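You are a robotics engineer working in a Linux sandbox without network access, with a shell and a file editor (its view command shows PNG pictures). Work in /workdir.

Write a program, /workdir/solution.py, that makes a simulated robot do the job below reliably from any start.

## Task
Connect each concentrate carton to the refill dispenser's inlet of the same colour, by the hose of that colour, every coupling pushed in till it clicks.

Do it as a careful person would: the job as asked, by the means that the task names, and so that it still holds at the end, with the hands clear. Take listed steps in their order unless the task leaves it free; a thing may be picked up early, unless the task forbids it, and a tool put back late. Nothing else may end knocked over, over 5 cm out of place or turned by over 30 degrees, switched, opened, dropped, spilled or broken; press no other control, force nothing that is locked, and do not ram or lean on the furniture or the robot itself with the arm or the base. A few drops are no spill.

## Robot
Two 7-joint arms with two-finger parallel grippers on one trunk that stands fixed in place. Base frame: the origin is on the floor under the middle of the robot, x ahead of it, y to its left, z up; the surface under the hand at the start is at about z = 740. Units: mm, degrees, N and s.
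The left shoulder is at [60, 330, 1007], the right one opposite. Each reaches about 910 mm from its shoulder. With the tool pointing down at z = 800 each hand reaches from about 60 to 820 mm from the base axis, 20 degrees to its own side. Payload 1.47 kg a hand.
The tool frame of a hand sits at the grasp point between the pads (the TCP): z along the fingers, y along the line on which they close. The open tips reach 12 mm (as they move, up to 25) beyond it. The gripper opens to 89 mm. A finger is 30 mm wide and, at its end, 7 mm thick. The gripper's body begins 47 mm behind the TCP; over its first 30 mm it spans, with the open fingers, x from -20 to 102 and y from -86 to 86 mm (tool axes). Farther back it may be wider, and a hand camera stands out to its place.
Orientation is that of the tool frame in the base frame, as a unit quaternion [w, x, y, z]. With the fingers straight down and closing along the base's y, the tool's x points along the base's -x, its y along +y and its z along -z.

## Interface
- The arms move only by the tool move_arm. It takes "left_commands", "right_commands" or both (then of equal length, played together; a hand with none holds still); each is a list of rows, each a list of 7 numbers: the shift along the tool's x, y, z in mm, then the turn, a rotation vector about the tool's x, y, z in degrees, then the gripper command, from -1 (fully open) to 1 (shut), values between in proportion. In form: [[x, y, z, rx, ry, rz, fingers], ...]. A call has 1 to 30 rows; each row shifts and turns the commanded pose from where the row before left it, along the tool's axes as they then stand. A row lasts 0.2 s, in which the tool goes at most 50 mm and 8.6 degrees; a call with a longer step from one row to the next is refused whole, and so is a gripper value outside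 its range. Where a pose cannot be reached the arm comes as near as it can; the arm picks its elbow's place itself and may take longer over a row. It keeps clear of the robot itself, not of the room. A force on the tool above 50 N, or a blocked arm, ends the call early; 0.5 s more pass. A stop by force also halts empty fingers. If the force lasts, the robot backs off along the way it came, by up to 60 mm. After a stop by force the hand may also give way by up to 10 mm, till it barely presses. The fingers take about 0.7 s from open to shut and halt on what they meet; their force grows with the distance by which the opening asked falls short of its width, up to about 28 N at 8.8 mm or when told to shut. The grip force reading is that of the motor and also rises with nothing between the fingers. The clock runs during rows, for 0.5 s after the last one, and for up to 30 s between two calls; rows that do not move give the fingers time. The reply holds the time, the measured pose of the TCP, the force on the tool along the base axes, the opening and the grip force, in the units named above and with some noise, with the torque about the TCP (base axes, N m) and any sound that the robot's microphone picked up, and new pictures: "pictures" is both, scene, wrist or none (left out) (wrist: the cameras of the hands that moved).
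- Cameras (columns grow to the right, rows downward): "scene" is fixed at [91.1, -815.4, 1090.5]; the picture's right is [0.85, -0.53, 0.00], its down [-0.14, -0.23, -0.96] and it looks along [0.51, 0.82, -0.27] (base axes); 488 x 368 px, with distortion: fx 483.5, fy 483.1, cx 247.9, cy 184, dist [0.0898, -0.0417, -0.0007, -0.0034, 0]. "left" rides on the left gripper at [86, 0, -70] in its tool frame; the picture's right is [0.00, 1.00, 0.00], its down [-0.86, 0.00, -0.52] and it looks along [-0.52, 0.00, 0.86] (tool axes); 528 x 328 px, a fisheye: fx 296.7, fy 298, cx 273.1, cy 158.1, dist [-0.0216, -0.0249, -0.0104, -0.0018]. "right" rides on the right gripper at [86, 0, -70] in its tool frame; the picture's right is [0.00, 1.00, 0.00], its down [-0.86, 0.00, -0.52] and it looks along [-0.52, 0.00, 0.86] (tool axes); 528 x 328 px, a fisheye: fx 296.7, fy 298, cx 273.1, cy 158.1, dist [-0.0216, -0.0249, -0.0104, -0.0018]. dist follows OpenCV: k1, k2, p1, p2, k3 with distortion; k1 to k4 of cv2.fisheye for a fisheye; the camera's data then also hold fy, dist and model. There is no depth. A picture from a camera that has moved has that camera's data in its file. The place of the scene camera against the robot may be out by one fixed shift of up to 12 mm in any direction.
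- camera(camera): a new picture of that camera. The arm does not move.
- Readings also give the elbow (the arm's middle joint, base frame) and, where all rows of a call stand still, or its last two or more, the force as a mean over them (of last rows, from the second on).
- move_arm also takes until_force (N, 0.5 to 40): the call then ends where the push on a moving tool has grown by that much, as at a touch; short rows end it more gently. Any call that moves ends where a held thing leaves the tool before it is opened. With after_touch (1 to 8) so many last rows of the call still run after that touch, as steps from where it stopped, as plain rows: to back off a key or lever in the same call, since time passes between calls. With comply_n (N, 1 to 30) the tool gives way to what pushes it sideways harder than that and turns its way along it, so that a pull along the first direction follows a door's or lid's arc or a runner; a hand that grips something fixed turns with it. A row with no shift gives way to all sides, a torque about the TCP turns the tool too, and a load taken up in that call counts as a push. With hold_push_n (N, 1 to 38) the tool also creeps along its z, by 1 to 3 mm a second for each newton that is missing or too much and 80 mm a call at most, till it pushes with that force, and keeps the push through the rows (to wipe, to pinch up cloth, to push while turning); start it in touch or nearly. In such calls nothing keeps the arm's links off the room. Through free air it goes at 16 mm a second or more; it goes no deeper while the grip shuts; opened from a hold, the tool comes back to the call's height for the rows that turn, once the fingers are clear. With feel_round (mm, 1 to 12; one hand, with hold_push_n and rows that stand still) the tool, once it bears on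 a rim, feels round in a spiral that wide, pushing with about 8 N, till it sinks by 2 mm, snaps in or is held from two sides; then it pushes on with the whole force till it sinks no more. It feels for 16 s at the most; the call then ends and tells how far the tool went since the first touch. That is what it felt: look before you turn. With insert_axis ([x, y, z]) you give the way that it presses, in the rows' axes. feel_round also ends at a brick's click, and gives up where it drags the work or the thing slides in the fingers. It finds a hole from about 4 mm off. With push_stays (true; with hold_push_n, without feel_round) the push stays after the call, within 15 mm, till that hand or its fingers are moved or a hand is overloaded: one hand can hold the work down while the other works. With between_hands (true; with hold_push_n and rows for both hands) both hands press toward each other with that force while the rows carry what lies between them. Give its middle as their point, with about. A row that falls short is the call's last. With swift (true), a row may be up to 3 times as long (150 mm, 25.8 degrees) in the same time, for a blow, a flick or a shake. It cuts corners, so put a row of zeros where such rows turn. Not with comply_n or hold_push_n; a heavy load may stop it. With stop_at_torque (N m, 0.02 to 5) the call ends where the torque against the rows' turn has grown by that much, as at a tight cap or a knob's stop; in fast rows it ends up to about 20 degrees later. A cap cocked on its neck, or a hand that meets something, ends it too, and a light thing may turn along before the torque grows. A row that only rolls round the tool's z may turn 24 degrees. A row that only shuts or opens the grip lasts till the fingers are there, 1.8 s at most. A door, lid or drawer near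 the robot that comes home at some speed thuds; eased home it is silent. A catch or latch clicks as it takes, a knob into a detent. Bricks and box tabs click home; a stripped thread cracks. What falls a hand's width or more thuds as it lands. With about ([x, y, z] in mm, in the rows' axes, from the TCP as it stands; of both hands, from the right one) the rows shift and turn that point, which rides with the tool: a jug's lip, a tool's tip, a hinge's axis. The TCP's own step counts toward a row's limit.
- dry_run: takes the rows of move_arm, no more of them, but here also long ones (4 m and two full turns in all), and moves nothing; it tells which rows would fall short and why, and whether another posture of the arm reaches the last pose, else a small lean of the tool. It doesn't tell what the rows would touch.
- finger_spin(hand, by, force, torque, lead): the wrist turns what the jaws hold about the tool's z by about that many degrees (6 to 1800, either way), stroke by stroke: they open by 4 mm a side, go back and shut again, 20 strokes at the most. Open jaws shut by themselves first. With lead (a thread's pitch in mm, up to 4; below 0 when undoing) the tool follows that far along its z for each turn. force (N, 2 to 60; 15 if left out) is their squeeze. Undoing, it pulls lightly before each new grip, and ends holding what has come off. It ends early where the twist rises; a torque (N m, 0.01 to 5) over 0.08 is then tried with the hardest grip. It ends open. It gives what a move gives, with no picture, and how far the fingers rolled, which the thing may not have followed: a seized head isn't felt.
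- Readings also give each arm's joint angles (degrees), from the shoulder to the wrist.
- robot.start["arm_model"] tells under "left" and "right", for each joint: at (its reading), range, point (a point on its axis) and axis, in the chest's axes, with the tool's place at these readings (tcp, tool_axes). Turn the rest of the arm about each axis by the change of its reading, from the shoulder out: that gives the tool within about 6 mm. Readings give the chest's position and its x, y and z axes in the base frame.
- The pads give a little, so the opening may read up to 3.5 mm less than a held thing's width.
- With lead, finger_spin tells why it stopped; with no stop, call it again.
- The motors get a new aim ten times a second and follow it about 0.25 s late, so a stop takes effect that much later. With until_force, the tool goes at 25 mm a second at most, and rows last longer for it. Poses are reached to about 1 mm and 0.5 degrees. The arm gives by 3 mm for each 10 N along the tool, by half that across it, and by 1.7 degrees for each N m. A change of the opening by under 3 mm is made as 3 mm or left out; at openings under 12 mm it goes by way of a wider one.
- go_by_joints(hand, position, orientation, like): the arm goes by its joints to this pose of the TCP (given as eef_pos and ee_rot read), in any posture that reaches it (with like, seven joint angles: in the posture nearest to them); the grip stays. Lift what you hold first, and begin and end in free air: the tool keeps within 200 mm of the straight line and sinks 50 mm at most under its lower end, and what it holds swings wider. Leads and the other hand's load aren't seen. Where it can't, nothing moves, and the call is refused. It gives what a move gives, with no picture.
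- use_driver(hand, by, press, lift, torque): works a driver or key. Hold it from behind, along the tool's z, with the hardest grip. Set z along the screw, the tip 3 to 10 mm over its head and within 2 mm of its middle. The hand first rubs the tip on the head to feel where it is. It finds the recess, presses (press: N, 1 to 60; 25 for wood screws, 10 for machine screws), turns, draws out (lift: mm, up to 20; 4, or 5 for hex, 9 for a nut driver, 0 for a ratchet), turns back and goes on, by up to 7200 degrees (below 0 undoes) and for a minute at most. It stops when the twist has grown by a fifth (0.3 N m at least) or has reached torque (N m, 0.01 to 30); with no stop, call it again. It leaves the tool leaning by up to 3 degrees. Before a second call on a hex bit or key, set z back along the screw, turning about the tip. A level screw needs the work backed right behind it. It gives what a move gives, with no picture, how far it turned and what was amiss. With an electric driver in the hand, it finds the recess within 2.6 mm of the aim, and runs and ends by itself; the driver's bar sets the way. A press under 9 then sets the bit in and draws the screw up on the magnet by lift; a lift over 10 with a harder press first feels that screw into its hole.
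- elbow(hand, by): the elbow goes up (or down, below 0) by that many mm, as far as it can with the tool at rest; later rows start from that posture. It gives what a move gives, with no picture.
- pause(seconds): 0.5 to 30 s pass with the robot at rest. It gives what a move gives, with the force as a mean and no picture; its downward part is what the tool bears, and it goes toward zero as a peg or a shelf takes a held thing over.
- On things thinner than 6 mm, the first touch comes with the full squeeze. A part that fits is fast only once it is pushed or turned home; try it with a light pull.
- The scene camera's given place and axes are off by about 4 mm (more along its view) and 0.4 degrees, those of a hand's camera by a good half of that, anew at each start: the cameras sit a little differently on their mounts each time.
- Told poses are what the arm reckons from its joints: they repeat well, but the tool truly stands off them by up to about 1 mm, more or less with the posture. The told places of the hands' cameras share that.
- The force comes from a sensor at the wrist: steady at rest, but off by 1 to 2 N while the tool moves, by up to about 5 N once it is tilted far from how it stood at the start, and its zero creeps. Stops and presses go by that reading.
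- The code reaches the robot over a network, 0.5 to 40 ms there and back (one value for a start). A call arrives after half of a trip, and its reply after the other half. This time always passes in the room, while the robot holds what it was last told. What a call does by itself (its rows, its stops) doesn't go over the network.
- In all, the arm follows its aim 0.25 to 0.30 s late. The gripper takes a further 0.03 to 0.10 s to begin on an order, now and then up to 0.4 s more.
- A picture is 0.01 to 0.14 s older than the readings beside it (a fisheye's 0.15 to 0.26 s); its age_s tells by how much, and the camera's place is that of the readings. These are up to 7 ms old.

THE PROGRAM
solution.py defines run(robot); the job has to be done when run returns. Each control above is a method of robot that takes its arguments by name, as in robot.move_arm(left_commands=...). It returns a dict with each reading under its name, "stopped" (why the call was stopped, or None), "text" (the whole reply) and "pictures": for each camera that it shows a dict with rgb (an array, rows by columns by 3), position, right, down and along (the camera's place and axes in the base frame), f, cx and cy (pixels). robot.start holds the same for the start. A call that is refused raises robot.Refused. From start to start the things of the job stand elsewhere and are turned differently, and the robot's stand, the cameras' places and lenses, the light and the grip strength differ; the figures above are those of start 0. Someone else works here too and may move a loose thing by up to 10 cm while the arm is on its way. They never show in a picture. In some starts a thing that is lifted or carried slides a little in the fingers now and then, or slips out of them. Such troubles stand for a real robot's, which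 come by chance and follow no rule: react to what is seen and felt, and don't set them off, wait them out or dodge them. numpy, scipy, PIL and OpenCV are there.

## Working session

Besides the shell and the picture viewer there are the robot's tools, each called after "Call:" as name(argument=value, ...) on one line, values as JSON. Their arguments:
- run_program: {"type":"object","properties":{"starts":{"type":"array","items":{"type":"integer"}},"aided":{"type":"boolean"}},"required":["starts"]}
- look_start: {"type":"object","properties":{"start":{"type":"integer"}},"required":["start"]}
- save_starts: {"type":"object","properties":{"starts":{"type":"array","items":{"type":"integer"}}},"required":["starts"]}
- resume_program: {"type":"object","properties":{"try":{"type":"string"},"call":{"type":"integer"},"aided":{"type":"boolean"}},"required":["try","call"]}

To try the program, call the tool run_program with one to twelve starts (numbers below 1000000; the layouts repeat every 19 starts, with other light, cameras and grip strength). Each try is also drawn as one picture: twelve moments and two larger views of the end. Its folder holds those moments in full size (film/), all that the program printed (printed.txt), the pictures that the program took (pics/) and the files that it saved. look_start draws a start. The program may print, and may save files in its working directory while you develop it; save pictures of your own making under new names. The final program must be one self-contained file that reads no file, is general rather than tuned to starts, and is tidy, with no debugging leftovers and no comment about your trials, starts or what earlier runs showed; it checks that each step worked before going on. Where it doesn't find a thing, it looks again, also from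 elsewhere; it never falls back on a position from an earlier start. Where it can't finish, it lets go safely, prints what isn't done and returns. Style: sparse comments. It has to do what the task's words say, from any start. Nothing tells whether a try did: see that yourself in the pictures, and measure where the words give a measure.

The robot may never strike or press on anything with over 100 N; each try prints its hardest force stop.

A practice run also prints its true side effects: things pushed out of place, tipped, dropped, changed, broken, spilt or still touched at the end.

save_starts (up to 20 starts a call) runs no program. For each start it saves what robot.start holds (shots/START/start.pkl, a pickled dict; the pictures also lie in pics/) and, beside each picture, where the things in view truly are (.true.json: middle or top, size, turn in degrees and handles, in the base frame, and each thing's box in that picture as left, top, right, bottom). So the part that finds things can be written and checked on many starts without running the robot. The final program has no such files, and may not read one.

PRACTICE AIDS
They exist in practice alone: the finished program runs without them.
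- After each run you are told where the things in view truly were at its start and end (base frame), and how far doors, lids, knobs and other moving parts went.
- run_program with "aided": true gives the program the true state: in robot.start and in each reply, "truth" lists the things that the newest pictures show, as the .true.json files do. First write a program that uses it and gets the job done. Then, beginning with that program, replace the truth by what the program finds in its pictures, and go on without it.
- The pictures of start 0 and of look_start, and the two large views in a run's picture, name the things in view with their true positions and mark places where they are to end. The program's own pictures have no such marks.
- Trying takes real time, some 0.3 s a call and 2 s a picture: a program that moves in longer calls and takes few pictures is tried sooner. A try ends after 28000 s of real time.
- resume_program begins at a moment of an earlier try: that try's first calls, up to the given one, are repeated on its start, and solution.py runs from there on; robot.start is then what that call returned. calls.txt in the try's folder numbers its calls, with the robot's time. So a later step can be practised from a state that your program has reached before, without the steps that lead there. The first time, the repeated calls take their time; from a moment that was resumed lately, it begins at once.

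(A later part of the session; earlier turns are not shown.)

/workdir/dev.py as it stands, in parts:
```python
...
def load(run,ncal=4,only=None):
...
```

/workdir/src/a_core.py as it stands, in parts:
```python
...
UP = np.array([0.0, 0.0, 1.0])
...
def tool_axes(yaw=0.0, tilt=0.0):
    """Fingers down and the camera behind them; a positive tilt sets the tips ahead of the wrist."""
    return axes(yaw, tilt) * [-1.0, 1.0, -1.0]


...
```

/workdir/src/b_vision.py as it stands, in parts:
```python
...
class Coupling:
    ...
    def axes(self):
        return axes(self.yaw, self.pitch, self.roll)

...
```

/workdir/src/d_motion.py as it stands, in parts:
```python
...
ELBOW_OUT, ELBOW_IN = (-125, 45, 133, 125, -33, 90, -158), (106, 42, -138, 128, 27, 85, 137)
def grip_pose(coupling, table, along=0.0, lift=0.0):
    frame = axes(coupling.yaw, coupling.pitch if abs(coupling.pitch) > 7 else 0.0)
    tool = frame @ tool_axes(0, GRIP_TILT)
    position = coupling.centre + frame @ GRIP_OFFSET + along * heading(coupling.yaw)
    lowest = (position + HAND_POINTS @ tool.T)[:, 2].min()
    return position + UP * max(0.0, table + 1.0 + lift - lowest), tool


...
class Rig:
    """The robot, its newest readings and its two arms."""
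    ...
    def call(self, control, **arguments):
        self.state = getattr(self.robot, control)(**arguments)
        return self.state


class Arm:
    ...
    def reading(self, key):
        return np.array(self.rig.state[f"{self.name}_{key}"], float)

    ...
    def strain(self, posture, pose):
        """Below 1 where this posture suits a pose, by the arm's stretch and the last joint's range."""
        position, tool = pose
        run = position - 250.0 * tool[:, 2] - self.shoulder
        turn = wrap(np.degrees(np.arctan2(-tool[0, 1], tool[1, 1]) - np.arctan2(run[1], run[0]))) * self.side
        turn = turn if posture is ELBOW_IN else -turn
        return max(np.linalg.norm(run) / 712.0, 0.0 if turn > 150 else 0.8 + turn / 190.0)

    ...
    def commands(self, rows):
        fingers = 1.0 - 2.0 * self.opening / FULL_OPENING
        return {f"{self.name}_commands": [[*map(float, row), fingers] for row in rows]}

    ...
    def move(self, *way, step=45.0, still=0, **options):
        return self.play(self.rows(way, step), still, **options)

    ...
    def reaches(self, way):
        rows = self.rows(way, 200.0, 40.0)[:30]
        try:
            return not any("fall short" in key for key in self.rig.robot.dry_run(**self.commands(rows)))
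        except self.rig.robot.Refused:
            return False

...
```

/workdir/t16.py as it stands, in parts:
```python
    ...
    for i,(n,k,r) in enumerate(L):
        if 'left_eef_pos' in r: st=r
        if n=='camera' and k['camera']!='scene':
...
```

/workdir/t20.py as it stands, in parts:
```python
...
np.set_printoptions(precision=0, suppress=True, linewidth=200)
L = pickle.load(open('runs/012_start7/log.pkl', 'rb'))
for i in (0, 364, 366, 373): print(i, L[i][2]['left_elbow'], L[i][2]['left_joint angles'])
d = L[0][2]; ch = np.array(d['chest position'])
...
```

View /workdir/v/s.png

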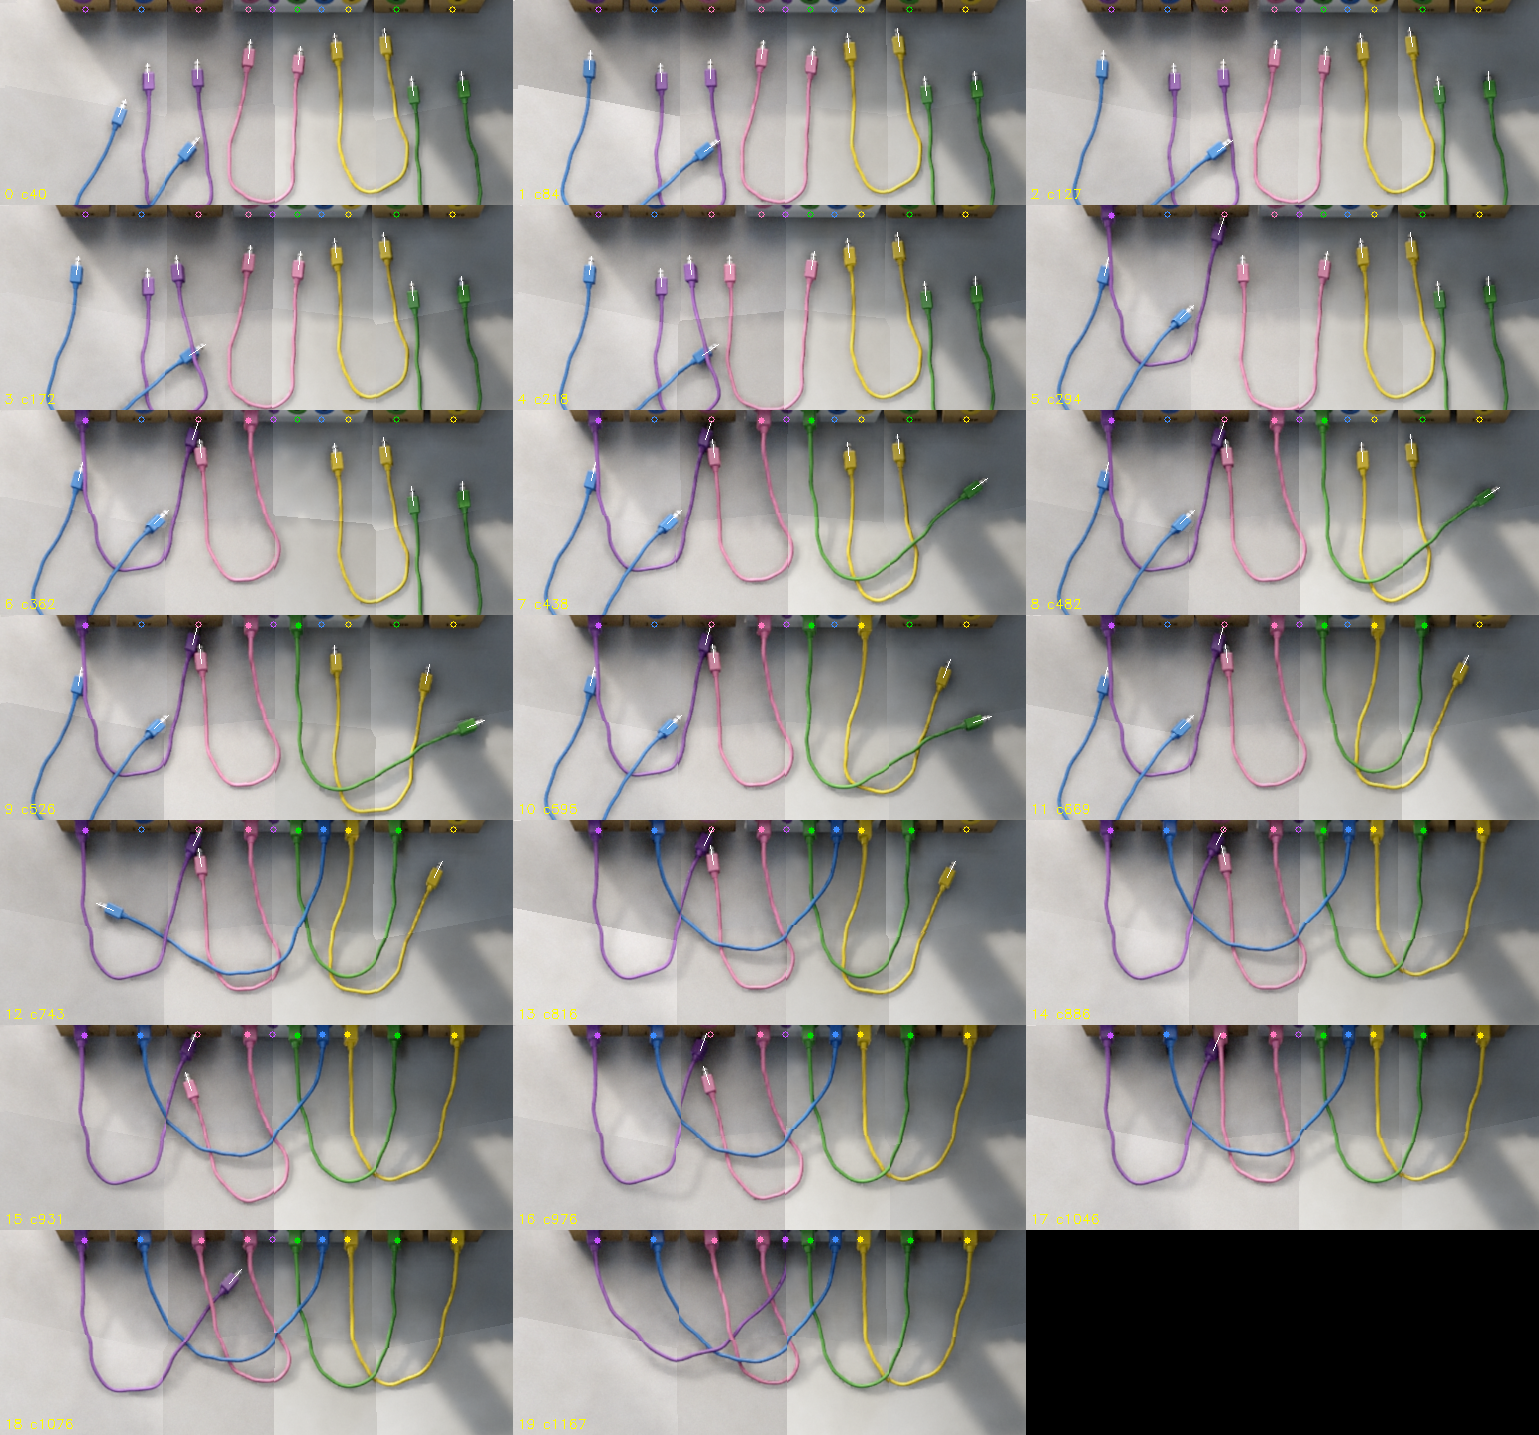

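```bash
cd /workdir && cat > ex/post.py <<'EOF'


def full_way(face, depth, gy, gyaw, fy):
    end = Coupling("pink", np.array([face - depth, gy, 749.0]), gyaw)
    g, gt = grip_pose(end, 740.0)
    f, ft = grip_pose(Coupling("pink", np.array([face - 12.0, fy, 780.0]), 0.0), 740.0)
    a = axes(gyaw)
    return [(f + [-62, 0, 130], ft), (f + [-27, 45, 85], ft), (f + [-70, 0, 45], ft), (f + [-27, -45, 85], ft),
            (g + a @ [15, 0, 135], gt), (g + a @ [-5, 45, 100], gt), (g + a @ [-5, -45, 100], gt), (g + a @ [-20, 0, 100], gt), (g, gt),
            (g + UP * 60, gt), (f + [-40, 0, 28], ft), (f + [-20, 0, 0], ft), (f + [4, 0, 0], ft)], (g, gt), (f, ft)


def run(robot):
    import pickle
    rig = Rig(robot); arm = rig.arms[1]; R = np.random.default_rng(1); out = []
    cases = [(700, 72, 141, -20, -47), (700, 66, 135, -26, -46)]
    while len(cases) < 90:
        face = R.choice([550, 600, 650, 700]); gy = R.uniform(-150, 430); fy = R.uniform(-150, 335)
        if abs(gy - fy) < 280: cases.append((face, R.uniform(50, 170), gy, R.uniform(-70, 70), fy))
    P = dict(P0=((-125, 45, 133, 125, -33, 90, -158), 0), P1=((50, -48, -46, 131, -33, 87, -163), 0), P2=((-3, -29, -10, 133, -5, 75, -146), 45),
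             P3=((-59, -36, 34, 133, 19, 79, -155), 60), Q1=((-59, -36, 34, 133, 19, 79, 145), 0), Q2=((-3, -29, -10, 133, -5, 75, 149), -20),
             Q3=((50, -48, -46, 131, -33, 87, 150), -47))
    rig.arms[0].move((rig.arms[0].rest, None))
    arm.move((arm.rest, None))
    for name, (like, yaw) in P.items():
        try:
            rig.call("go_by_joints", hand="left", position=arm.rest.tolist(), orientation=np.roll(Rotation.from_matrix(tool_axes(yaw)).as_quat(), 1).tolist(), like=list(like))
        except robot.Refused as e:
            print(name, 'refused', str(e)[:300]); continue
        print(name, rig.state['time'], arm.reading("joint angles").round(), arm.reading("elbow").round())
        for c in cases:
            way, g, f = full_way(*c)
            rows = arm.rows(way, 200.0, 40.0)[:30]
            r = robot.dry_run(**arm.commands(rows))
            out.append((name, c, not any("fall short" in k for k in r), r['text'], [[arm.strain(p, q) for q in (g, f)] for p in (ELBOW_OUT, ELBOW_IN)]))
    pickle.dump(out, open('post.pkl', 'wb'))
EOF
cat src/a_core.py src/b_vision.py src/d_motion.py ex/post.py | grep -v '# dev$' > solution.py; python - <<'EOF'
s=open('/workdir/solution.py').read()
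s=s.replace('''            except self.rig.robot.Refused:
                self.move((self.rest''','''            except self.rig.robot.Refused:
                self.move((self.rest''')
compile(s,'s','exec')
EOF
```

```text
(no output)
```

Call:
run_program(starts=[7], aided=true)

```text
start 7: the program ran to its end; ended at 39 s after 639 calls; force stops 0; side effects: none; picture: runs/013_start7/film.png
truly, at the start (base frame, mm): purple hose middle [479.0, 92.0, 746.0]; purple hose coupling middle [612.0, 125.0, 749.0], turned -91.0 degrees; purple hose coupling middle [615.0, 69.0, 749.0], turned -84.0 degrees; blue hose middle [505.0, 268.0, 744.0]; blue hose coupling middle [635.0, 324.0, 749.0], turned -83.0 degrees; blue hose coupling middle [644.0, 245.0, 749.0], turned -83.0 degrees; pink hose middle [488.0, 66.0, 746.0]; pink hose coupling middle [634.0, 88.0, 749.0], turned -93.0 degrees; pink hose coupling middle [611.0, 30.0, 749.0], turned -87.0 degrees; green hose middle [473.0, -215.0, 744.0]; green hose coupling middle [582.0, -305.0, 749.0], turned -113.0 degrees; green hose coupling middle [614.0, -231.0, 749.0], turned -113.0 degrees; yellow hose middle [503.0, -43.0, 744.0]; yellow hose coupling middle [608.0, -137.0, 749.0], turned -118.0 degrees; yellow hose coupling middle [639.0, -72.0, 749.0], turned -116.0 degrees
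truly, at the end (base frame, mm): purple hose middle [479.0, 92.0, 746.0]; purple hose coupling middle [612.0, 125.0, 749.0], turned -91.0 degrees; purple hose coupling middle [615.0, 69.0, 749.0], turned -84.0 degrees; blue hose middle [505.0, 268.0, 744.0]; blue hose coupling middle [635.0, 324.0, 749.0], turned -83.0 degrees; blue hose coupling middle [644.0, 245.0, 749.0], turned -83.0 degrees; pink hose middle [488.0, 66.0, 746.0]; pink hose coupling middle [634.0, 88.0, 749.0], turned -93.0 degrees; pink hose coupling middle [611.0, 30.0, 749.0], turned -87.0 degrees; green hose middle [473.0, -215.0, 744.0]; green hose coupling middle [582.0, -305.0, 749.0], turned -113.0 degrees; green hose coupling middle [614.0, -231.0, 749.0], turned -113.0 degrees; yellow hose middle [503.0, -43.0, 744.0]; yellow hose coupling middle [608.0, -137.0, 749.0], turned -118.0 degrees; yellow hose coupling middle [639.0, -72.0, 749.0], turned -116.0 degrees
P0 9.7 [-123.   54.  131.  130.  -37.   91. -158.] [ -25.  533. 1208.]
P1 17.0 [  49.  -47.  -46.  131.  -32.   87. -164.] [ -36.  499. 1232.]
P2 20.1 [  -3.  -29.  -10.  133.   -5.   76. -145.] [ -38.  335. 1288.]
P3 23.2 [ -54.  -34.   30.  133.   17.   78. -152.] [   8.  212. 1275.]
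Q1 31.1 [-59. -36.  33. 133.  19.  79. 146.] [  14.  200. 1271.]
Q2 34.3 [ -5. -29.  -8. 133.  -4.  75. 149.] [ -36.  329. 1289.]
Q3 37.5 [ 45. -44. -44. 131. -29.  85. 146.] [ -40.  482. 1243.]
```

```bash
cd /workdir && cat > t21.py <<'EOF'
import pickle, numpy as np, re, sys
O = pickle.load(open(f'runs/{sys.argv[1]}/post.pkl', 'rb'))
names = sorted({o[0] for o in O}); cases = [o[1] for o in O if o[0] == names[0]]
def turn(face, depth, y, yaw):
    h = np.array([np.cos(np.radians(yaw)), np.sin(np.radians(yaw))])
    w = np.array([face - depth, y]) - 64 * h - [60, 330]
    return yaw - np.degrees(np.arctan2(w[1], w[0])), np.linalg.norm(w)
rows = []
for i, c in enumerate(cases):
    tg, dg = turn(*c[:4]); tf, df = turn(c[0], 12, c[4], 0)
    res = [[o for o in O if o[0] == n][i] for n in names]
    def why(o):
        if o[2]: return '  ok   '
        j = re.search(r'joint ([\d, ]+) at', o[3]); r = re.search(r'row (\d+)', o[3])
        return ('%s@%s' % (j.group(1).replace(', ', '') if j else 'far' if 'far' in o[3] or 'stretch' in o[3] else '?', r.group(1) if r else '')).center(7)
    rows.append((min(tg, tf), 'f%d d%3.0f y%4.0f a%3.0f fy%4.0f | tg%4.0f tf%4.0f dg%4.0f df%4.0f |' % (*c, tg, tf, dg, df) + ''.join(why(o) for o in res)))
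print(' ' * 58 + ''.join(n.center(7) for n in names))
for r in sorted(rows): print(r[1])
print({n: sum(o[2] for o in O if o[0] == n) for n in names})
print([o[3] for o in O if not o[2]][0][:600])
EOF
python t21.py 013_start7
```

```text
                                                             P0     P1     P2     P3     Q1     Q2     Q3  
f700 d 83 y 358 a-69 fy  79 | tg -78 tf  24 dg 541 df 617 |  7@8    7@8    7@8    7@8    ok     ok     ok   
f650 d120 y 399 a-61 fy 165 | tg -77 tf  18 dg 456 df 540 |  7@7    7@7    7@7    7@7    ok     ok     ok   
f600 d123 y 299 a-65 fy 107 | tg -69 tf  26 dg 391 df 515 |  7@7    7@7    7@7    7@7    ok     ok     ok   
f550 d 86 y 379 a-46 fy 100 | tg -60 tf  29 dg 371 df 474 |  27@7   27@7   27@7   27@7   ok     ok     ok   
f650 d168 y 398 a-42 fy 244 | tg -59 tf   9 dg 391 df 521 |  7@7    7@7    7@7    7@7    ok     ok     ok   
f650 d 77 y 382 a-47 fy 265 | tg -59 tf   7 dg 480 df 518 |  7@7    7@7    7@7    7@7    ok     ok     ok   
f550 d130 y 321 a-48 fy 298 | tg -54 tf   4 dg 319 df 415 |  27@7   27@7   27@8   27@8   ok     ok     ok   
f700 d144 y 325 a-43 fy 181 | tg -48 tf  15 dg 451 df 583 |  7@7    7@8    7@7    7@8    ok     ok     ok   
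f600 d 88 y 119 a-67 fy 279 | tg -47 tf   6 dg 453 df 467 |  7@8    7@8    7@8    7@8    ok     ok     ok   
f650 d159 y 107 a-68 fy -48 | tg -46 tf  36 dg 439 df 638 |  7@9    7@9    7@9    7@9    7@3    7@3    7@3  
f650 d166 y 221 a-49 fy 240 | tg -40 tf  10 dg 387 df 522 |  ok     ok     ok     ok     ok     ok     ok   
f600 d110 y  68 a-65 fy 152 | tg -38 tf  21 dg 452 df 497 |  ok     ok     ok     ok     ok     ok     ok   
f700 d 84 y 268 a-40 fy 255 | tg -37 tf   8 dg 508 df 569 |  7@7    7@7    7@7    7@7    ok     ok     ok   
f650 d 80 y  74 a-56 fy 148 | tg -33 tf  20 dg 516 df 545 |  ok     ok     ok     ok     ok     ok     ok   
f600 d154 y 223 a-42 fy 123 | tg -32 tf  24 dg 344 df 508 |  ok     ok     ok     ok     ok     ok     ok   
f550 d147 y 353 a-22 fy 157 | tg -32 tf  23 dg 287 df 449 |  ok     ok     ok     ok     ok     ok     ok   
f550 d127 y  62 a-63 fy-122 | tg -31 tf  47 dg 395 df 613 |  ok     ok     ok     ok     7@3    7@3    7@3  
f650 d135 y 225 a-40 fy -15 | tg -31 tf  34 dg 410 df 619 |  ok     ok     ok     ok     7@3    7@3    7@3  
f600 d140 y 146 a-49 fy  98 | tg -28 tf  27 dg 383 df 519 |  ok     ok     ok     ok     ok     ok     ok   
f700 d121 y 222 a-34 fy 264 | tg -25 tf   7 dg 471 df 568 |  ok     ok     ok     ok     ok     ok     ok   
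f650 d 55 y -51 a-57 fy 148 | tg -24 tf  20 dg 598 df 545 |  ok     ok     ok     ok     ok     ok     ok   
f600 d152 y  83 a-53 fy  -7 | tg -23 tf  36 dg 401 df 573 |  ok     ok     ok     ok     7@6    7@6    7@6  
f700 d105 y-127 a-61 fy 106 | tg -23 tf  22 dg 644 df 607 |  7@9    7@9    7@9    7@9    ok     ok     ok   
f700 d 98 y 113 a-42 fy -85 | tg -22 tf  36 dg 524 df 700 |  ok     ok     ok     ok     7@3    7@3    7@3  
f700 d106 y -82 a-57 fy -95 | tg -21 tf  37 dg 615 df 706 |  ok     ok     ok     ok     7@3    7@3    7@3  
f550 d 85 y   1 a-56 fy -22 | tg -20 tf  40 dg 461 df 543 |  ok     ok     ok     ok     7@3    7@3    7@3  
f600 d 63 y 110 a-42 fy  28 | tg -19 tf  33 dg 464 df 553 |  ok     ok     ok     ok     ok     ok     7@6  
f700 d 56 y  10 a-46 fy -85 | tg -19 tf  36 dg 605 df 700 |  ok     ok     ok     ok     7@3    7@3    7@3  
f550 d144 y 199 a-35 fy -11 | tg -17 tf  39 dg 308 df 536 |  ok     ok     ok     ok     7@6    7@6    7@6  
f600 d170 y 165 a-36 fy -55 | tg -14 tf  40 dg 343 df 603 |  ok     ok     ok     ok     7@3    7@3    7@3  
f650 d101 y-147 a-55 fy -23 | tg -12 tf  34 dg 620 df 623 |  ok     ok     ok     ok     7@3    7@3    7@3  
f650 d118 y -42 a-48 fy 177 | tg -11 tf  17 dg 537 df 536 |  ok     ok     ok     ok     ok     ok     ok   
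f550 d133 y  68 a-45 fy   4 | tg -10 tf  38 dg 380 df 527 |  ok     ok     ok     ok     7@6    7@6    7@6  
f700 d145 y 162 a-28 fy  10 | tg -10 tf  30 dg 460 df 648 |  ok     ok     ok     ok     7@6    7@6    7@6  
f700 d 66 y 135 a-26 fy -46 | tg  -8 tf  34 dg 543 df 678 |  ok     ok     ok     ok     7@3    7@3    7@3  
f650 d163 y  29 a-42 fy  42 | tg  -8 tf  29 dg 459 df 589 |  ok     ok     ok     ok     ok     ok     ok   
f600 d124 y  74 a-35 fy 122 | tg  -4 tf  24 dg 424 df 509 |  ok     ok     ok     ok     ok     ok     ok   
f700 d106 y  24 a-32 fy 245 | tg  -2 tf   9 dg 552 df 570 |  ok     ok     ok     ok     ok     ok     ok   
f650 d137 y 190 a-19 fy 257 | tg  -2 tf   8 dg 410 df 519 |  ok     ok     ok     ok     ok     ok     ok   
f700 d 72 y 141 a-20 fy -47 | tg  -2 tf  34 dg 535 df 678 |  ok     ok     ok     ok     7@3    7@3    7@3  
f700 d 54 y 227 a-10 fy 144 | tg   0 tf  18 dg 531 df 594 |  ok     ok     ok     ok     ok     ok     ok   
f600 d165 y 131 a 31 fy 326 | tg  67 tf   1 dg 395 df 464 |  ok     ok     ok     ok     7@5    7@5    7@6  
f650 d125 y  76 a 27 fy 323 | tg  62 tf   1 dg 496 df 514 |  ok     ok     ok     ok     7@7    7@7    7@7  
f650 d 92 y 225 a 36 fy 309 | tg  53 tf   2 dg 468 df 514 |  ok     ok     ok     ok     7@6    7@6    7@6  
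f600 d 74 y -47 a-36 fy 154 | tg   3 tf  21 dg 536 df 496 |  ok     ok     ok     ok     ok     ok     ok   
f700 d 96 y  46 a-23 fy -86 | tg   6 tf  36 dg 550 df 701 |  ok     ok     ok     ok     7@3    7@3    7@3  
f700 d126 y 106 a-17 fy  63 | tg   8 tf  25 dg 497 df 624 |  ok     ok     ok     ok     ok     ok     ok   
f700 d 98 y  37 a-21 fy 113 | tg   8 tf  21 dg 553 df 604 |  ok     ok     ok     ok     ok     ok     ok   
f600 d 59 y 250 a -2 fy  93 | tg   9 tf  27 dg 424 df 521 |  ok     ok     ok     ok     ok     ok     ok   
f600 d156 y 383 a 22 fy 251 | tg  17 tf  10 dg 326 df 471 |  ok     ok     ok     ok     ok     ok     ok   
f650 d 93 y 423 a 20 fy 218 | tg  11 tf  12 dg 442 df 526 |  ok     ok     ok     ok     ok     ok     ok   
f650 d160 y 318 a 24 fy 232 | tg  30 tf  11 dg 374 df 523 |  ok     ok     ok     ok     ok     ok     ok   
f600 d123 y  75 a 51 fy 234 | tg  90 tf  12 dg 484 df 474 |  ok     ok     ok     ok     7@6    7@6    7@6  
f600 d141 y 299 a 14 fy 234 | tg  21 tf  12 dg 340 df 474 |  ok     ok     ok     ok     ok     ok     ok   
f650 d 75 y  -8 a 46 fy 223 | tg  86 tf  12 dg 607 df 525 |  ok     ok     ok     ok     7@6    7@6    7@6  
f700 d117 y -74 a-11 fy 197 | tg  30 tf  13 dg 604 df 579 |  ok     ok     ok     ok     7@9    7@9    7@9  
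f600 d 53 y  60 a -7 fy 219 | tg  24 tf  13 dg 498 df 477 |  ok     ok     ok     ok     ok     ok     ok   
f650 d143 y -83 a 16 fy 152 | tg  64 tf  19 dg 578 df 544 |  ok     ok     ok     ok     7@6    7@6    7@6  
f600 d147 y 342 a 18 fy 144 | tg  20 tf  22 dg 333 df 500 |  ok     ok     ok     ok     ok     ok     ok   
f600 d 96 y 126 a 68 fy 160 | tg 100 tf  20 dg 496 df 494 |  ok     ok     ok     ok     7@6    7@6    7@6  
f550 d151 y 312 a 61 fy 176 | tg  75 tf  20 dg 317 df 442 |  ok     ok     ok     ok     27@7   27@7   27@7 
f700 d 68 y 296 a 65 fy 105 | tg  75 tf  22 dg 553 df 607 |  ok     ok     ok     ok     7@7    7@7    7@7  
f700 d107 y 137 a  6 fy 103 | tg  29 tf  22 dg 510 df 608 |  ok     ok     ok     ok     ok     ok     ok   
f650 d 52 y  71 a -1 fy  94 | tg  28 tf  25 dg 540 df 565 |  ok     ok     ok     ok     ok     ok     ok   
f650 d165 y 161 a 64 fy  69 | tg  93 tf  27 dg 456 df 577 |  ok     ok     ok     ok     7@7    7@7    7@7  
f700 d 66 y -90 a  8 fy  41 | tg  48 tf  27 dg 666 df 634 |  ok     ok     ok     ok     7@6    7@6    7@6  
f700 d 78 y -41 a 48 fy  40 | tg  87 tf  27 dg 667 df 634 |  ok     ok     ok     ok     7@6    7@6    7@6  
f650 d100 y 245 a 29 fy  63 | tg  44 tf  27 dg 449 df 579 |  ok     ok     ok     ok     7@10   7@10   7@10 
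f700 d 61 y -81 a 14 fy  25 | tg  54 tf  28 dg 670 df 641 |  ok     ok     ok     ok     7@6    7@6    7@6  
f550 d 67 y -60 a 30 fy  97 | tg  79 tf  29 dg 560 df 475 |  ok     ok     ok     ok     7@6    7@6    7@6  
f600 d 97 y 148 a  5 fy -24 | tg  31 tf  37 dg 423 df 583 |  ok     ok     ok     ok     7@3    7@3    7@3  
f600 d137 y 217 a 22 fy  35 | tg  43 tf  32 dg 369 df 550 |  ok     ok     ok     ok     ok     ok     ok   
f600 d101 y -75 a 23 fy  32 | tg  72 tf  33 dg 575 df 551 |  ok     ok     ok     ok     7@6    7@6    7@6  
f550 d119 y 139 a 65 fy  56 | tg 101 tf  34 dg 425 df 497 |  ok     ok     ok     ok     7@6    7@6    7@6  
f600 d115 y -32 a-10 fy  21 | tg  34 tf  34 dg 504 df 557 |  ok     ok     ok     ok     7@6    7@6    7@6  
f600 d119 y  32 a 66 fy   2 | tg 108 tf  35 dg 532 df 568 |  ok     ok     ok     ok     7@6    7@6    7@6  
f700 d111 y -27 a 40 fy -86 | tg  80 tf  36 dg 623 df 701 |  ok     ok     ok     ok     7@3    7@3    7@3  
f600 d149 y   5 a 34 fy -13 | tg  81 tf  36 dg 495 df 577 |  ok     ok     ok     ok     7@6    7@6    7@6  
f600 d 76 y-138 a-12 fy-110 | tg  37 tf  43 dg 607 df 640 |  ok     ok     ok     ok     7@3    7@3    7@3  
f600 d116 y -54 a  8 fy -16 | tg  55 tf  37 dg 533 df 579 |  ok     ok     ok     ok     7@6    7@6    7@5  
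f600 d100 y -58 a -4 fy -16 | tg  42 tf  37 dg 537 df 579 |  ok     ok     ok     ok     7@6    7@6    7@6  
f600 d 77 y 127 a  9 fy -88 | tg  37 tf  42 dg 453 df 625 |  ok     ok     ok     ok     7@3    7@3    7@3  
f600 d 67 y-120 a 68 fy -47 | tg 116 tf  39 dg 679 df 598 | far@10 far@10 far@10 far@10  7@3    7@3    7@3  
f650 d166 y-114 a 35 fy-105 | tg  88 tf  40 dg 608 df 673 |  ok     ok     ok     ok     7@3    7@3    7@3  
f650 d153 y -39 a 51 fy-110 | tg  97 tf  41 dg 577 df 677 |  ok     ok     ok     ok     7@3    7@3    7@3  
f550 d142 y-108 a 28 fy -25 | tg  86 tf  41 dg 551 df 545 |  ok     ok     ok     ok     7@3    7@3    7@3  
f600 d166 y  11 a  2 fy -72 | tg  48 tf  41 dg 447 df 614 |  ok     ok     ok     ok     7@3    7@3    7@3  
f650 d 58 y -55 a 65 fy-138 | tg 106 tf  42 dg 672 df 695 |  ok     ok     ok     ok     7@3    7@3    7@3  
f600 d161 y  93 a 17 fy-110 | tg  56 tf  43 dg 408 df 640 |  ok     ok     ok     ok     7@3    7@3    7@3  
f550 d 83 y-110 a 11 fy-111 | tg  63 tf  47 dg 568 df 605 |  ok     ok     ok     ok     7@3    7@3    7@3  
{'P0': 77, 'P1': 77, 'P2': 77, 'P3': 77, 'Q1': 39, 'Q2': 39, 'Q3': 38}
left hand would fall short: row 9 (row 9: joint 7 at its end (1 is at the shoulder); short by 24.0 mm and 0.0 degrees; another posture of the arm reaches the last pose)
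```

```bash
cd /workdir && python - <<'EOF'
import pickle
d=pickle.load(open('runs/012_start7/log.pkl','rb'))[0][2]; print(d['left_eef_pos'], d['left_joint angles'])
s=open('ex/post.py').read()
s=s[:s.index('def run')]+'''def run(robot):
    import pickle
    rig = Rig(robot); arm = rig.arms[1]; out = []
    first = abs(robot.start["left_joint angles"][0] - 63.1) < 0.3
    neg = [(700, 72, 141, -20, -47), (700, 66, 135, -26, -46), (700, 98, 113, -42, -85), (700, 121, 222, -34, 264), (650, 135, 225, -40, -15),
           (550, 147, 353, -22, 157), (550, 144, 199, -35, -11), (600, 165, 131, 31, 326), (700, 80, 400, 0, 334), (650, 55, -51, -57, 148), (550, 90, 300, 50, 334), (700, 100, 280, -10, 35)]
    pos = [(700, 83, 358, -69, 79), (550, 86, 379, -46, 100), (650, 77, 382, -47, 265), (550, 130, 321, -48, 298), (700, 144, 325, -43, 181), (600, 88, 119, -67, 279), (700, 80, 400, 0, 334)]
    P = dict(P1=((50, -48, -46, 131, -33, 87, -163), 0), P2=((-3, -29, -10, 133, -5, 75, -146), 45),
             P3=((-59, -36, 34, 133, 19, 79, -155), 60), Q1=((-59, -36, 34, 133, 19, 79, 145), 0), Q2=((-3, -29, -10, 133, -5, 75, 149), -20))
    rig.arms[0].move((rig.arms[0].rest, None))
    for name in ("P1", "P2", "Q1") if first else ("P3", "Q2"):
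        like, yaw = P[name]
        for c in neg if name[0] == "P" else pos:
            arm.move((arm.rest, None))
            try:
                rig.call("go_by_joints", hand="left", position=arm.rest.tolist(), orientation=np.roll(Rotation.from_matrix(tool_axes(yaw)).as_quat(), 1).tolist(), like=list(like))
            except robot.Refused as e:
                print(name, 'refused', arm.reading("joint angles").round(), str(e)[:200]); continue
            way, g, f = full_way(*c)
            way = [(p + UP * 70, t) for p, t in way]
            res = []
            for part, step in ((way[:4], 45), (way[4:9], 45), (way[9:], 15)):
                ok = arm.move(*part, step=step)
                res.append((ok, arm.reading("joint angles").round().astype(int).tolist(), [v for k, v in rig.state.items() if "out of reach" in k]))
            out.append((name, c, res))
            arm.move((arm.position + [-30, 0, 80], None))
    pickle.dump(out, open('post.pkl', 'wb'))
'''
open('ex/post2.py','w').write(s)
EOF
cat src/a_core.py src/b_vision.py src/d_motion.py ex/post2.py | grep -v '# dev$' > solution.py; python -c "compile(open('/workdir/solution.py').read(),'s','exec')"
```

```text
[365.0, 140.5, 1123.8] [63.1, -24.5, -23.4, 112.5, -9.5, 90.1, -138.5]
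```

Call:
run_program(starts=[7,26], aided=true)

```text
start 7: the program ran to its end; ended at 595 s after 187 calls; force stops 0; side effects: none; picture: runs/014_start7/film.png
truly, at the start (base frame, mm): purple hose middle [479.0, 92.0, 746.0]; purple hose coupling middle [612.0, 125.0, 749.0], turned -91.0 degrees; purple hose coupling middle [615.0, 69.0, 749.0], turned -84.0 degrees; blue hose middle [505.0, 268.0, 744.0]; blue hose coupling middle [635.0, 324.0, 749.0], turned -83.0 degrees; blue hose coupling middle [644.0, 245.0, 749.0], turned -83.0 degrees; pink hose middle [488.0, 66.0, 746.0]; pink hose coupling middle [634.0, 88.0, 749.0], turned -93.0 degrees; pink hose coupling middle [611.0, 30.0, 749.0], turned -87.0 degrees; green hose middle [473.0, -215.0, 744.0]; green hose coupling middle [582.0, -305.0, 749.0], turned -113.0 degrees; green hose coupling middle [614.0, -231.0, 749.0], turned -113.0 degrees; yellow hose middle [503.0, -43.0, 744.0]; yellow hose coupling middle [608.0, -137.0, 749.0], turned -118.0 degrees; yellow hose coupling middle [639.0, -72.0, 749.0], turned -116.0 degrees
truly, at the end (base frame, mm): purple hose middle [479.0, 92.0, 746.0]; purple hose coupling middle [612.0, 125.0, 749.0], turned -91.0 degrees; purple hose coupling middle [615.0, 69.0, 749.0], turned -84.0 degrees; blue hose middle [505.0, 268.0, 744.0]; blue hose coupling middle [635.0, 324.0, 749.0], turned -83.0 degrees; blue hose coupling middle [644.0, 245.0, 749.0], turned -83.0 degrees; pink hose middle [488.0, 66.0, 746.0]; pink hose coupling middle [634.0, 88.0, 749.0], turned -93.0 degrees; pink hose coupling middle [611.0, 30.0, 749.0], turned -87.0 degrees; green hose middle [473.0, -215.0, 744.0]; green hose coupling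 middle [582.0, -305.0, 749.0], turned -113.0 degrees; green hose coupling middle [614.0, -231.0, 749.0], turned -113.0 degrees; yellow hose middle [503.0, -43.0, 744.0]; yellow hose coupling middle [608.0, -137.0, 749.0], turned -118.0 degrees; yellow hose coupling middle [639.0, -72.0, 749.0], turned -116.0 degrees; bleach carton middle [782.0, 335.0, 790.0], turned -90.0 degrees

start 26: the program ran to its end; ended at 372 s after 115 calls; force stops 0; side effects: none; picture: runs/014_start26/film.png
truly, at the start (base frame, mm): purple hose middle [479.0, 92.0, 746.0]; purple hose coupling middle [612.0, 125.0, 749.0], turned -91.0 degrees; purple hose coupling middle [615.0, 69.0, 749.0], turned -84.0 degrees; blue hose middle [505.0, 268.0, 744.0]; blue hose coupling middle [635.0, 324.0, 749.0], turned -83.0 degrees; blue hose coupling middle [644.0, 245.0, 749.0], turned -83.0 degrees; pink hose middle [488.0, 66.0, 746.0]; pink hose coupling middle [634.0, 88.0, 749.0], turned -93.0 degrees; pink hose coupling middle [611.0, 30.0, 749.0], turned -87.0 degrees; green hose middle [473.0, -215.0, 744.0]; green hose coupling middle [582.0, -305.0, 749.0], turned -113.0 degrees; green hose coupling middle [614.0, -231.0, 749.0], turned -113.0 degrees; yellow hose middle [503.0, -43.0, 744.0]; yellow hose coupling middle [608.0, -137.0, 749.0], turned -118.0 degrees; yellow hose coupling middle [639.0, -72.0, 749.0], turned -116.0 degrees
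truly, at the end (base frame, mm): purple hose middle [479.0, 92.0, 746.0]; purple hose coupling middle [612.0, 125.0, 749.0], turned -91.0 degrees; purple hose coupling middle [615.0, 69.0, 749.0], turned -84.0 degrees; blue hose middle [505.0, 268.0, 744.0]; blue hose coupling middle [635.0, 324.0, 749.0], turned -83.0 degrees; blue hose coupling middle [644.0, 245.0, 749.0], turned -83.0 degrees; pink hose middle [488.0, 66.0, 746.0]; pink hose coupling middle [634.0, 88.0, 749.0], turned -93.0 degrees; pink hose coupling middle [611.0, 30.0, 749.0], turned -87.0 degrees; green hose middle [473.0, -215.0, 744.0]; green hose coupling middle [582.0, -305.0, 749.0], turned -113.0 degrees; green hose coupling middle [614.0, -231.0, 749.0], turned -113.0 degrees; yellow hose middle [503.0, -43.0, 744.0]; yellow hose coupling middle [608.0, -137.0, 749.0], turned -118.0 degrees; yellow hose coupling middle [639.0, -72.0, 749.0], turned -116.0 degrees; bleach carton middle [782.0, 335.0, 790.0], turned -90.0 degrees
```

```bash
cd /workdir; cat > t22.py <<'EOF'
import pickle, sys, re
O = sum((pickle.load(open(f'runs/{r}/post.pkl', 'rb')) for r in sys.argv[1:]), [])
for name, c, res in sorted(O, key=lambda o: (o[0][0], o[1], o[0])):
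    print(name, c, ' '.join(('ok' if ok else 'NO') + str([j[k] for k in (0, 1, 2, 6)]).replace(' ', '') + (re.sub(r'\(1 is.*?\)', '', m[0])[6:80] if m else '') for ok, j, m in res))
EOF
python t22.py 014_start7 014_start26
```

```text
P1 (550, 90, 300, 50, 334) ok[68,-25,-58,-151] ok[56,-7,-47,-99] ok[94,-17,-95,-159]
P2 (550, 90, 300, 50, 334) ok[40,-16,-33,-164] ok[29,-6,-20,-102] ok[102,-6,-102,-173]
P3 (550, 90, 300, 50, 334) ok[41,-15,-34,-164] ok[29,-5,-20,-102] ok[101,-6,-102,-173]
P1 (550, 144, 199, -35, -11) ok[70,18,-30,-138] ok[81,-33,-69,-161] ok[85,32,-52,-158]
P2 (550, 144, 199, -35, -11) ok[27,17,20,-126] ok[76,-28,-64,-166] ok[81,29,-48,-155]
P3 (550, 144, 199, -35, -11) ok[-82,-32,114,-154] ok[78,-29,-66,-165] ok[80,29,-47,-155]
P1 (550, 147, 353, -22, 157) ok[70,-3,-41,-144] ok[60,-59,-75,-164] ok[129,-25,-105,-127]
P2 (550, 147, 353, -22, 157) ok[20,-2,8,-147] ok[60,-59,-75,-163] ok[128,-26,-103,-126]
P3 (550, 147, 353, -22, 157) ok[-34,-5,61,-151] ok[60,-58,-75,-163] ok[128,-26,-104,-126]
P1 (600, 165, 131, 31, 326) ok[87,-16,-78,-158] ok[77,0,-44,-100] ok[116,-24,-113,-155]
P2 (600, 165, 131, 31, 326) ok[70,-7,-63,-166] ok[67,-1,-34,-100] ok[122,-20,-120,-160]
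P3 (600, 165, 131, 31, 326) ok[71,-7,-63,-166] ok[68,0,-35,-100] ok[120,-20,-118,-158]
P1 (650, 55, -51, -57, 148) ok[70,22,-52,-167] ok[-18,74,83,-167] ok[-40,62,83,-121]
P2 (650, 55, -51, -57, 148) ok[19,15,6,-151] ok[-18,74,83,-167] ok[-40,62,83,-121]
P3 (650, 55, -51, -57, 148) ok[-24,25,57,-136] ok[-18,74,83,-167] ok[-40,62,83,-121]
P1 (650, 135, 225, -40, -15) ok[64,37,-36,-152] ok[-75,56,89,-164] ok[-7,55,62,-117]
P2 (650, 135, 225, -40, -15) ok[28,33,15,-134] ok[-75,57,90,-164] ok[-7,55,63,-118]
P3 (650, 135, 225, -40, -15) ok[-108,-44,128,-158] NO[-149,-7,175,-175](row 4: joint 3, 7 at its end ; short by 9.0 mm and 1.0 degrees) NO[-149,-6,175,-175](row 1: joint 3, 7 at its end ; short by 12.0 mm and 2.0 degrees)
P1 (700, 66, 135, -26, -46) ok[54,54,-37,-152] ok[-24,35,48,-164] ok[15,56,35,-131]
P2 (700, 66, 135, -26, -46) ok[32,51,13,-137] ok[-24,35,47,-164] ok[15,56,35,-131]
P3 (700, 66, 135, -26, -46) ok[18,57,49,-128] ok[-33,44,61,-156] ok[10,59,47,-128]
P1 (700, 72, 141, -20, -47) ok[53,55,-36,-151] ok[-16,30,38,-163] ok[18,54,29,-133]
P2 (700, 72, 141, -20, -47) ok[32,51,13,-136] ok[-15,29,36,-163] ok[18,54,28,-133]
P3 (700, 72, 141, -20, -47) ok[19,58,50,-128] ok[-34,42,60,-149] ok[10,60,46,-128]
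P1 (700, 80, 400, 0, 334) ok[127,-33,-111,-151] ok[113,-38,-116,-155] ok[131,-45,-119,-151]
P2 (700, 80, 400, 0, 334) ok[-32,20,41,-164] ok[-65,35,61,-157] ok[-46,42,57,-153]
P3 (700, 80, 400, 0, 334) ok[-35,20,45,-163] ok[-65,35,61,-157] ok[-46,42,57,-153]
P1 (700, 98, 113, -42, -85) NO[45,68,-31,-144] (row 19: the arm is stretched; short by 10.0 mm and 0.0 degrees) ok[-40,50,71,-166] ok[18,67,50,-129]
P2 (700, 98, 113, -42, -85) NO[38,65,13,-137] (row 19: the arm is stretched; short by 8.0 mm and 0.0 degrees) ok[-40,51,71,-166] ok[18,67,50,-128]
P3 (700, 98, 113, -42, -85) NO[32,68,47,-132] (row 19: the arm is stretched; short by 10.0 mm and 0.0 degrees) ok[-44,69,85,-160] ok[16,74,68,-127]
P1 (700, 100, 280, -10, 35) ok[58,42,-41,-160] ok[-56,32,63,-154] ok[-4,51,48,-129]
P2 (700, 100, 280, -10, 35) ok[25,36,11,-142] ok[-56,32,64,-154] ok[-4,51,49,-129]
P3 (700, 100, 280, -10, 35) ok[1,46,52,-128] ok[-57,32,64,-154] ok[-4,51,48,-130]
P1 (700, 121, 222, -34, 264) ok[140,-30,-118,-147] ok[118,-52,-100,-163] ok[135,-52,-111,-140]
P2 (700, 121, 222, -34, 264) ok[1,17,12,-164] ok[-62,50,79,-164] ok[-44,49,67,-141]
P3 (700, 121, 222, -34, 264) ok[-30,24,48,-153] ok[-62,48,78,-165] ok[-43,48,65,-142]
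Q1 (550, 86, 379, -46, 100) ok[-69,-56,81,175] ok[-81,-12,70,93] ok[-79,-52,95,169]
Q2 (550, 86, 379, -46, 100) ok[-70,-57,81,175] ok[-83,-12,72,93] ok[-79,-53,95,169]
Q1 (550, 130, 321, -48, 298) ok[-58,-28,63,168] ok[-40,-17,38,101] ok[-92,-13,96,169]
Q2 (550, 130, 321, -48, 298) ok[-46,-20,54,176] ok[-28,-15,27,104] ok[-97,-8,101,174]
Q1 (600, 88, 119, -67, 279) ok[-79,-28,83,168] ok[-97,-22,117,102] ok[-105,-31,107,156]
Q2 (600, 88, 119, -67, 279) ok[-76,-19,83,175] ok[-38,20,60,144] ok[-113,-21,117,165]
Q1 (650, 77, 382, -47, 265) ok[-97,-32,98,167] ok[-66,25,58,135] ok[53,27,-50,167]
Q2 (650, 77, 382, -47, 265) ok[-97,-32,99,168] ok[-135,-26,122,90] ok[-116,-38,114,157]
Q1 (700, 80, 400, 0, 334) ok[-118,-34,110,160] ok[-132,-34,120,139] ok[-133,-42,122,151]
Q2 (700, 80, 400, 0, 334) ok[38,18,-38,175] ok[26,22,-34,154] ok[28,31,-33,165]
Q1 (700, 83, 358, -69, 79) ok[-107,-76,80,176] ok[-128,-67,95,60] ok[-110,-79,89,169]
Q2 (700, 83, 358, -69, 79) ok[-106,-74,81,175] ok[-128,-65,96,61] ok[-110,-78,90,169]
Q1 (700, 144, 325, -43, 181) ok[-108,-45,106,173] ok[-122,-20,118,102] ok[-120,-48,120,167]
Q2 (700, 144, 325, -43, 181) ok[-109,-43,110,175] ok[-63,20,61,143] ok[54,42,-51,172]
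```

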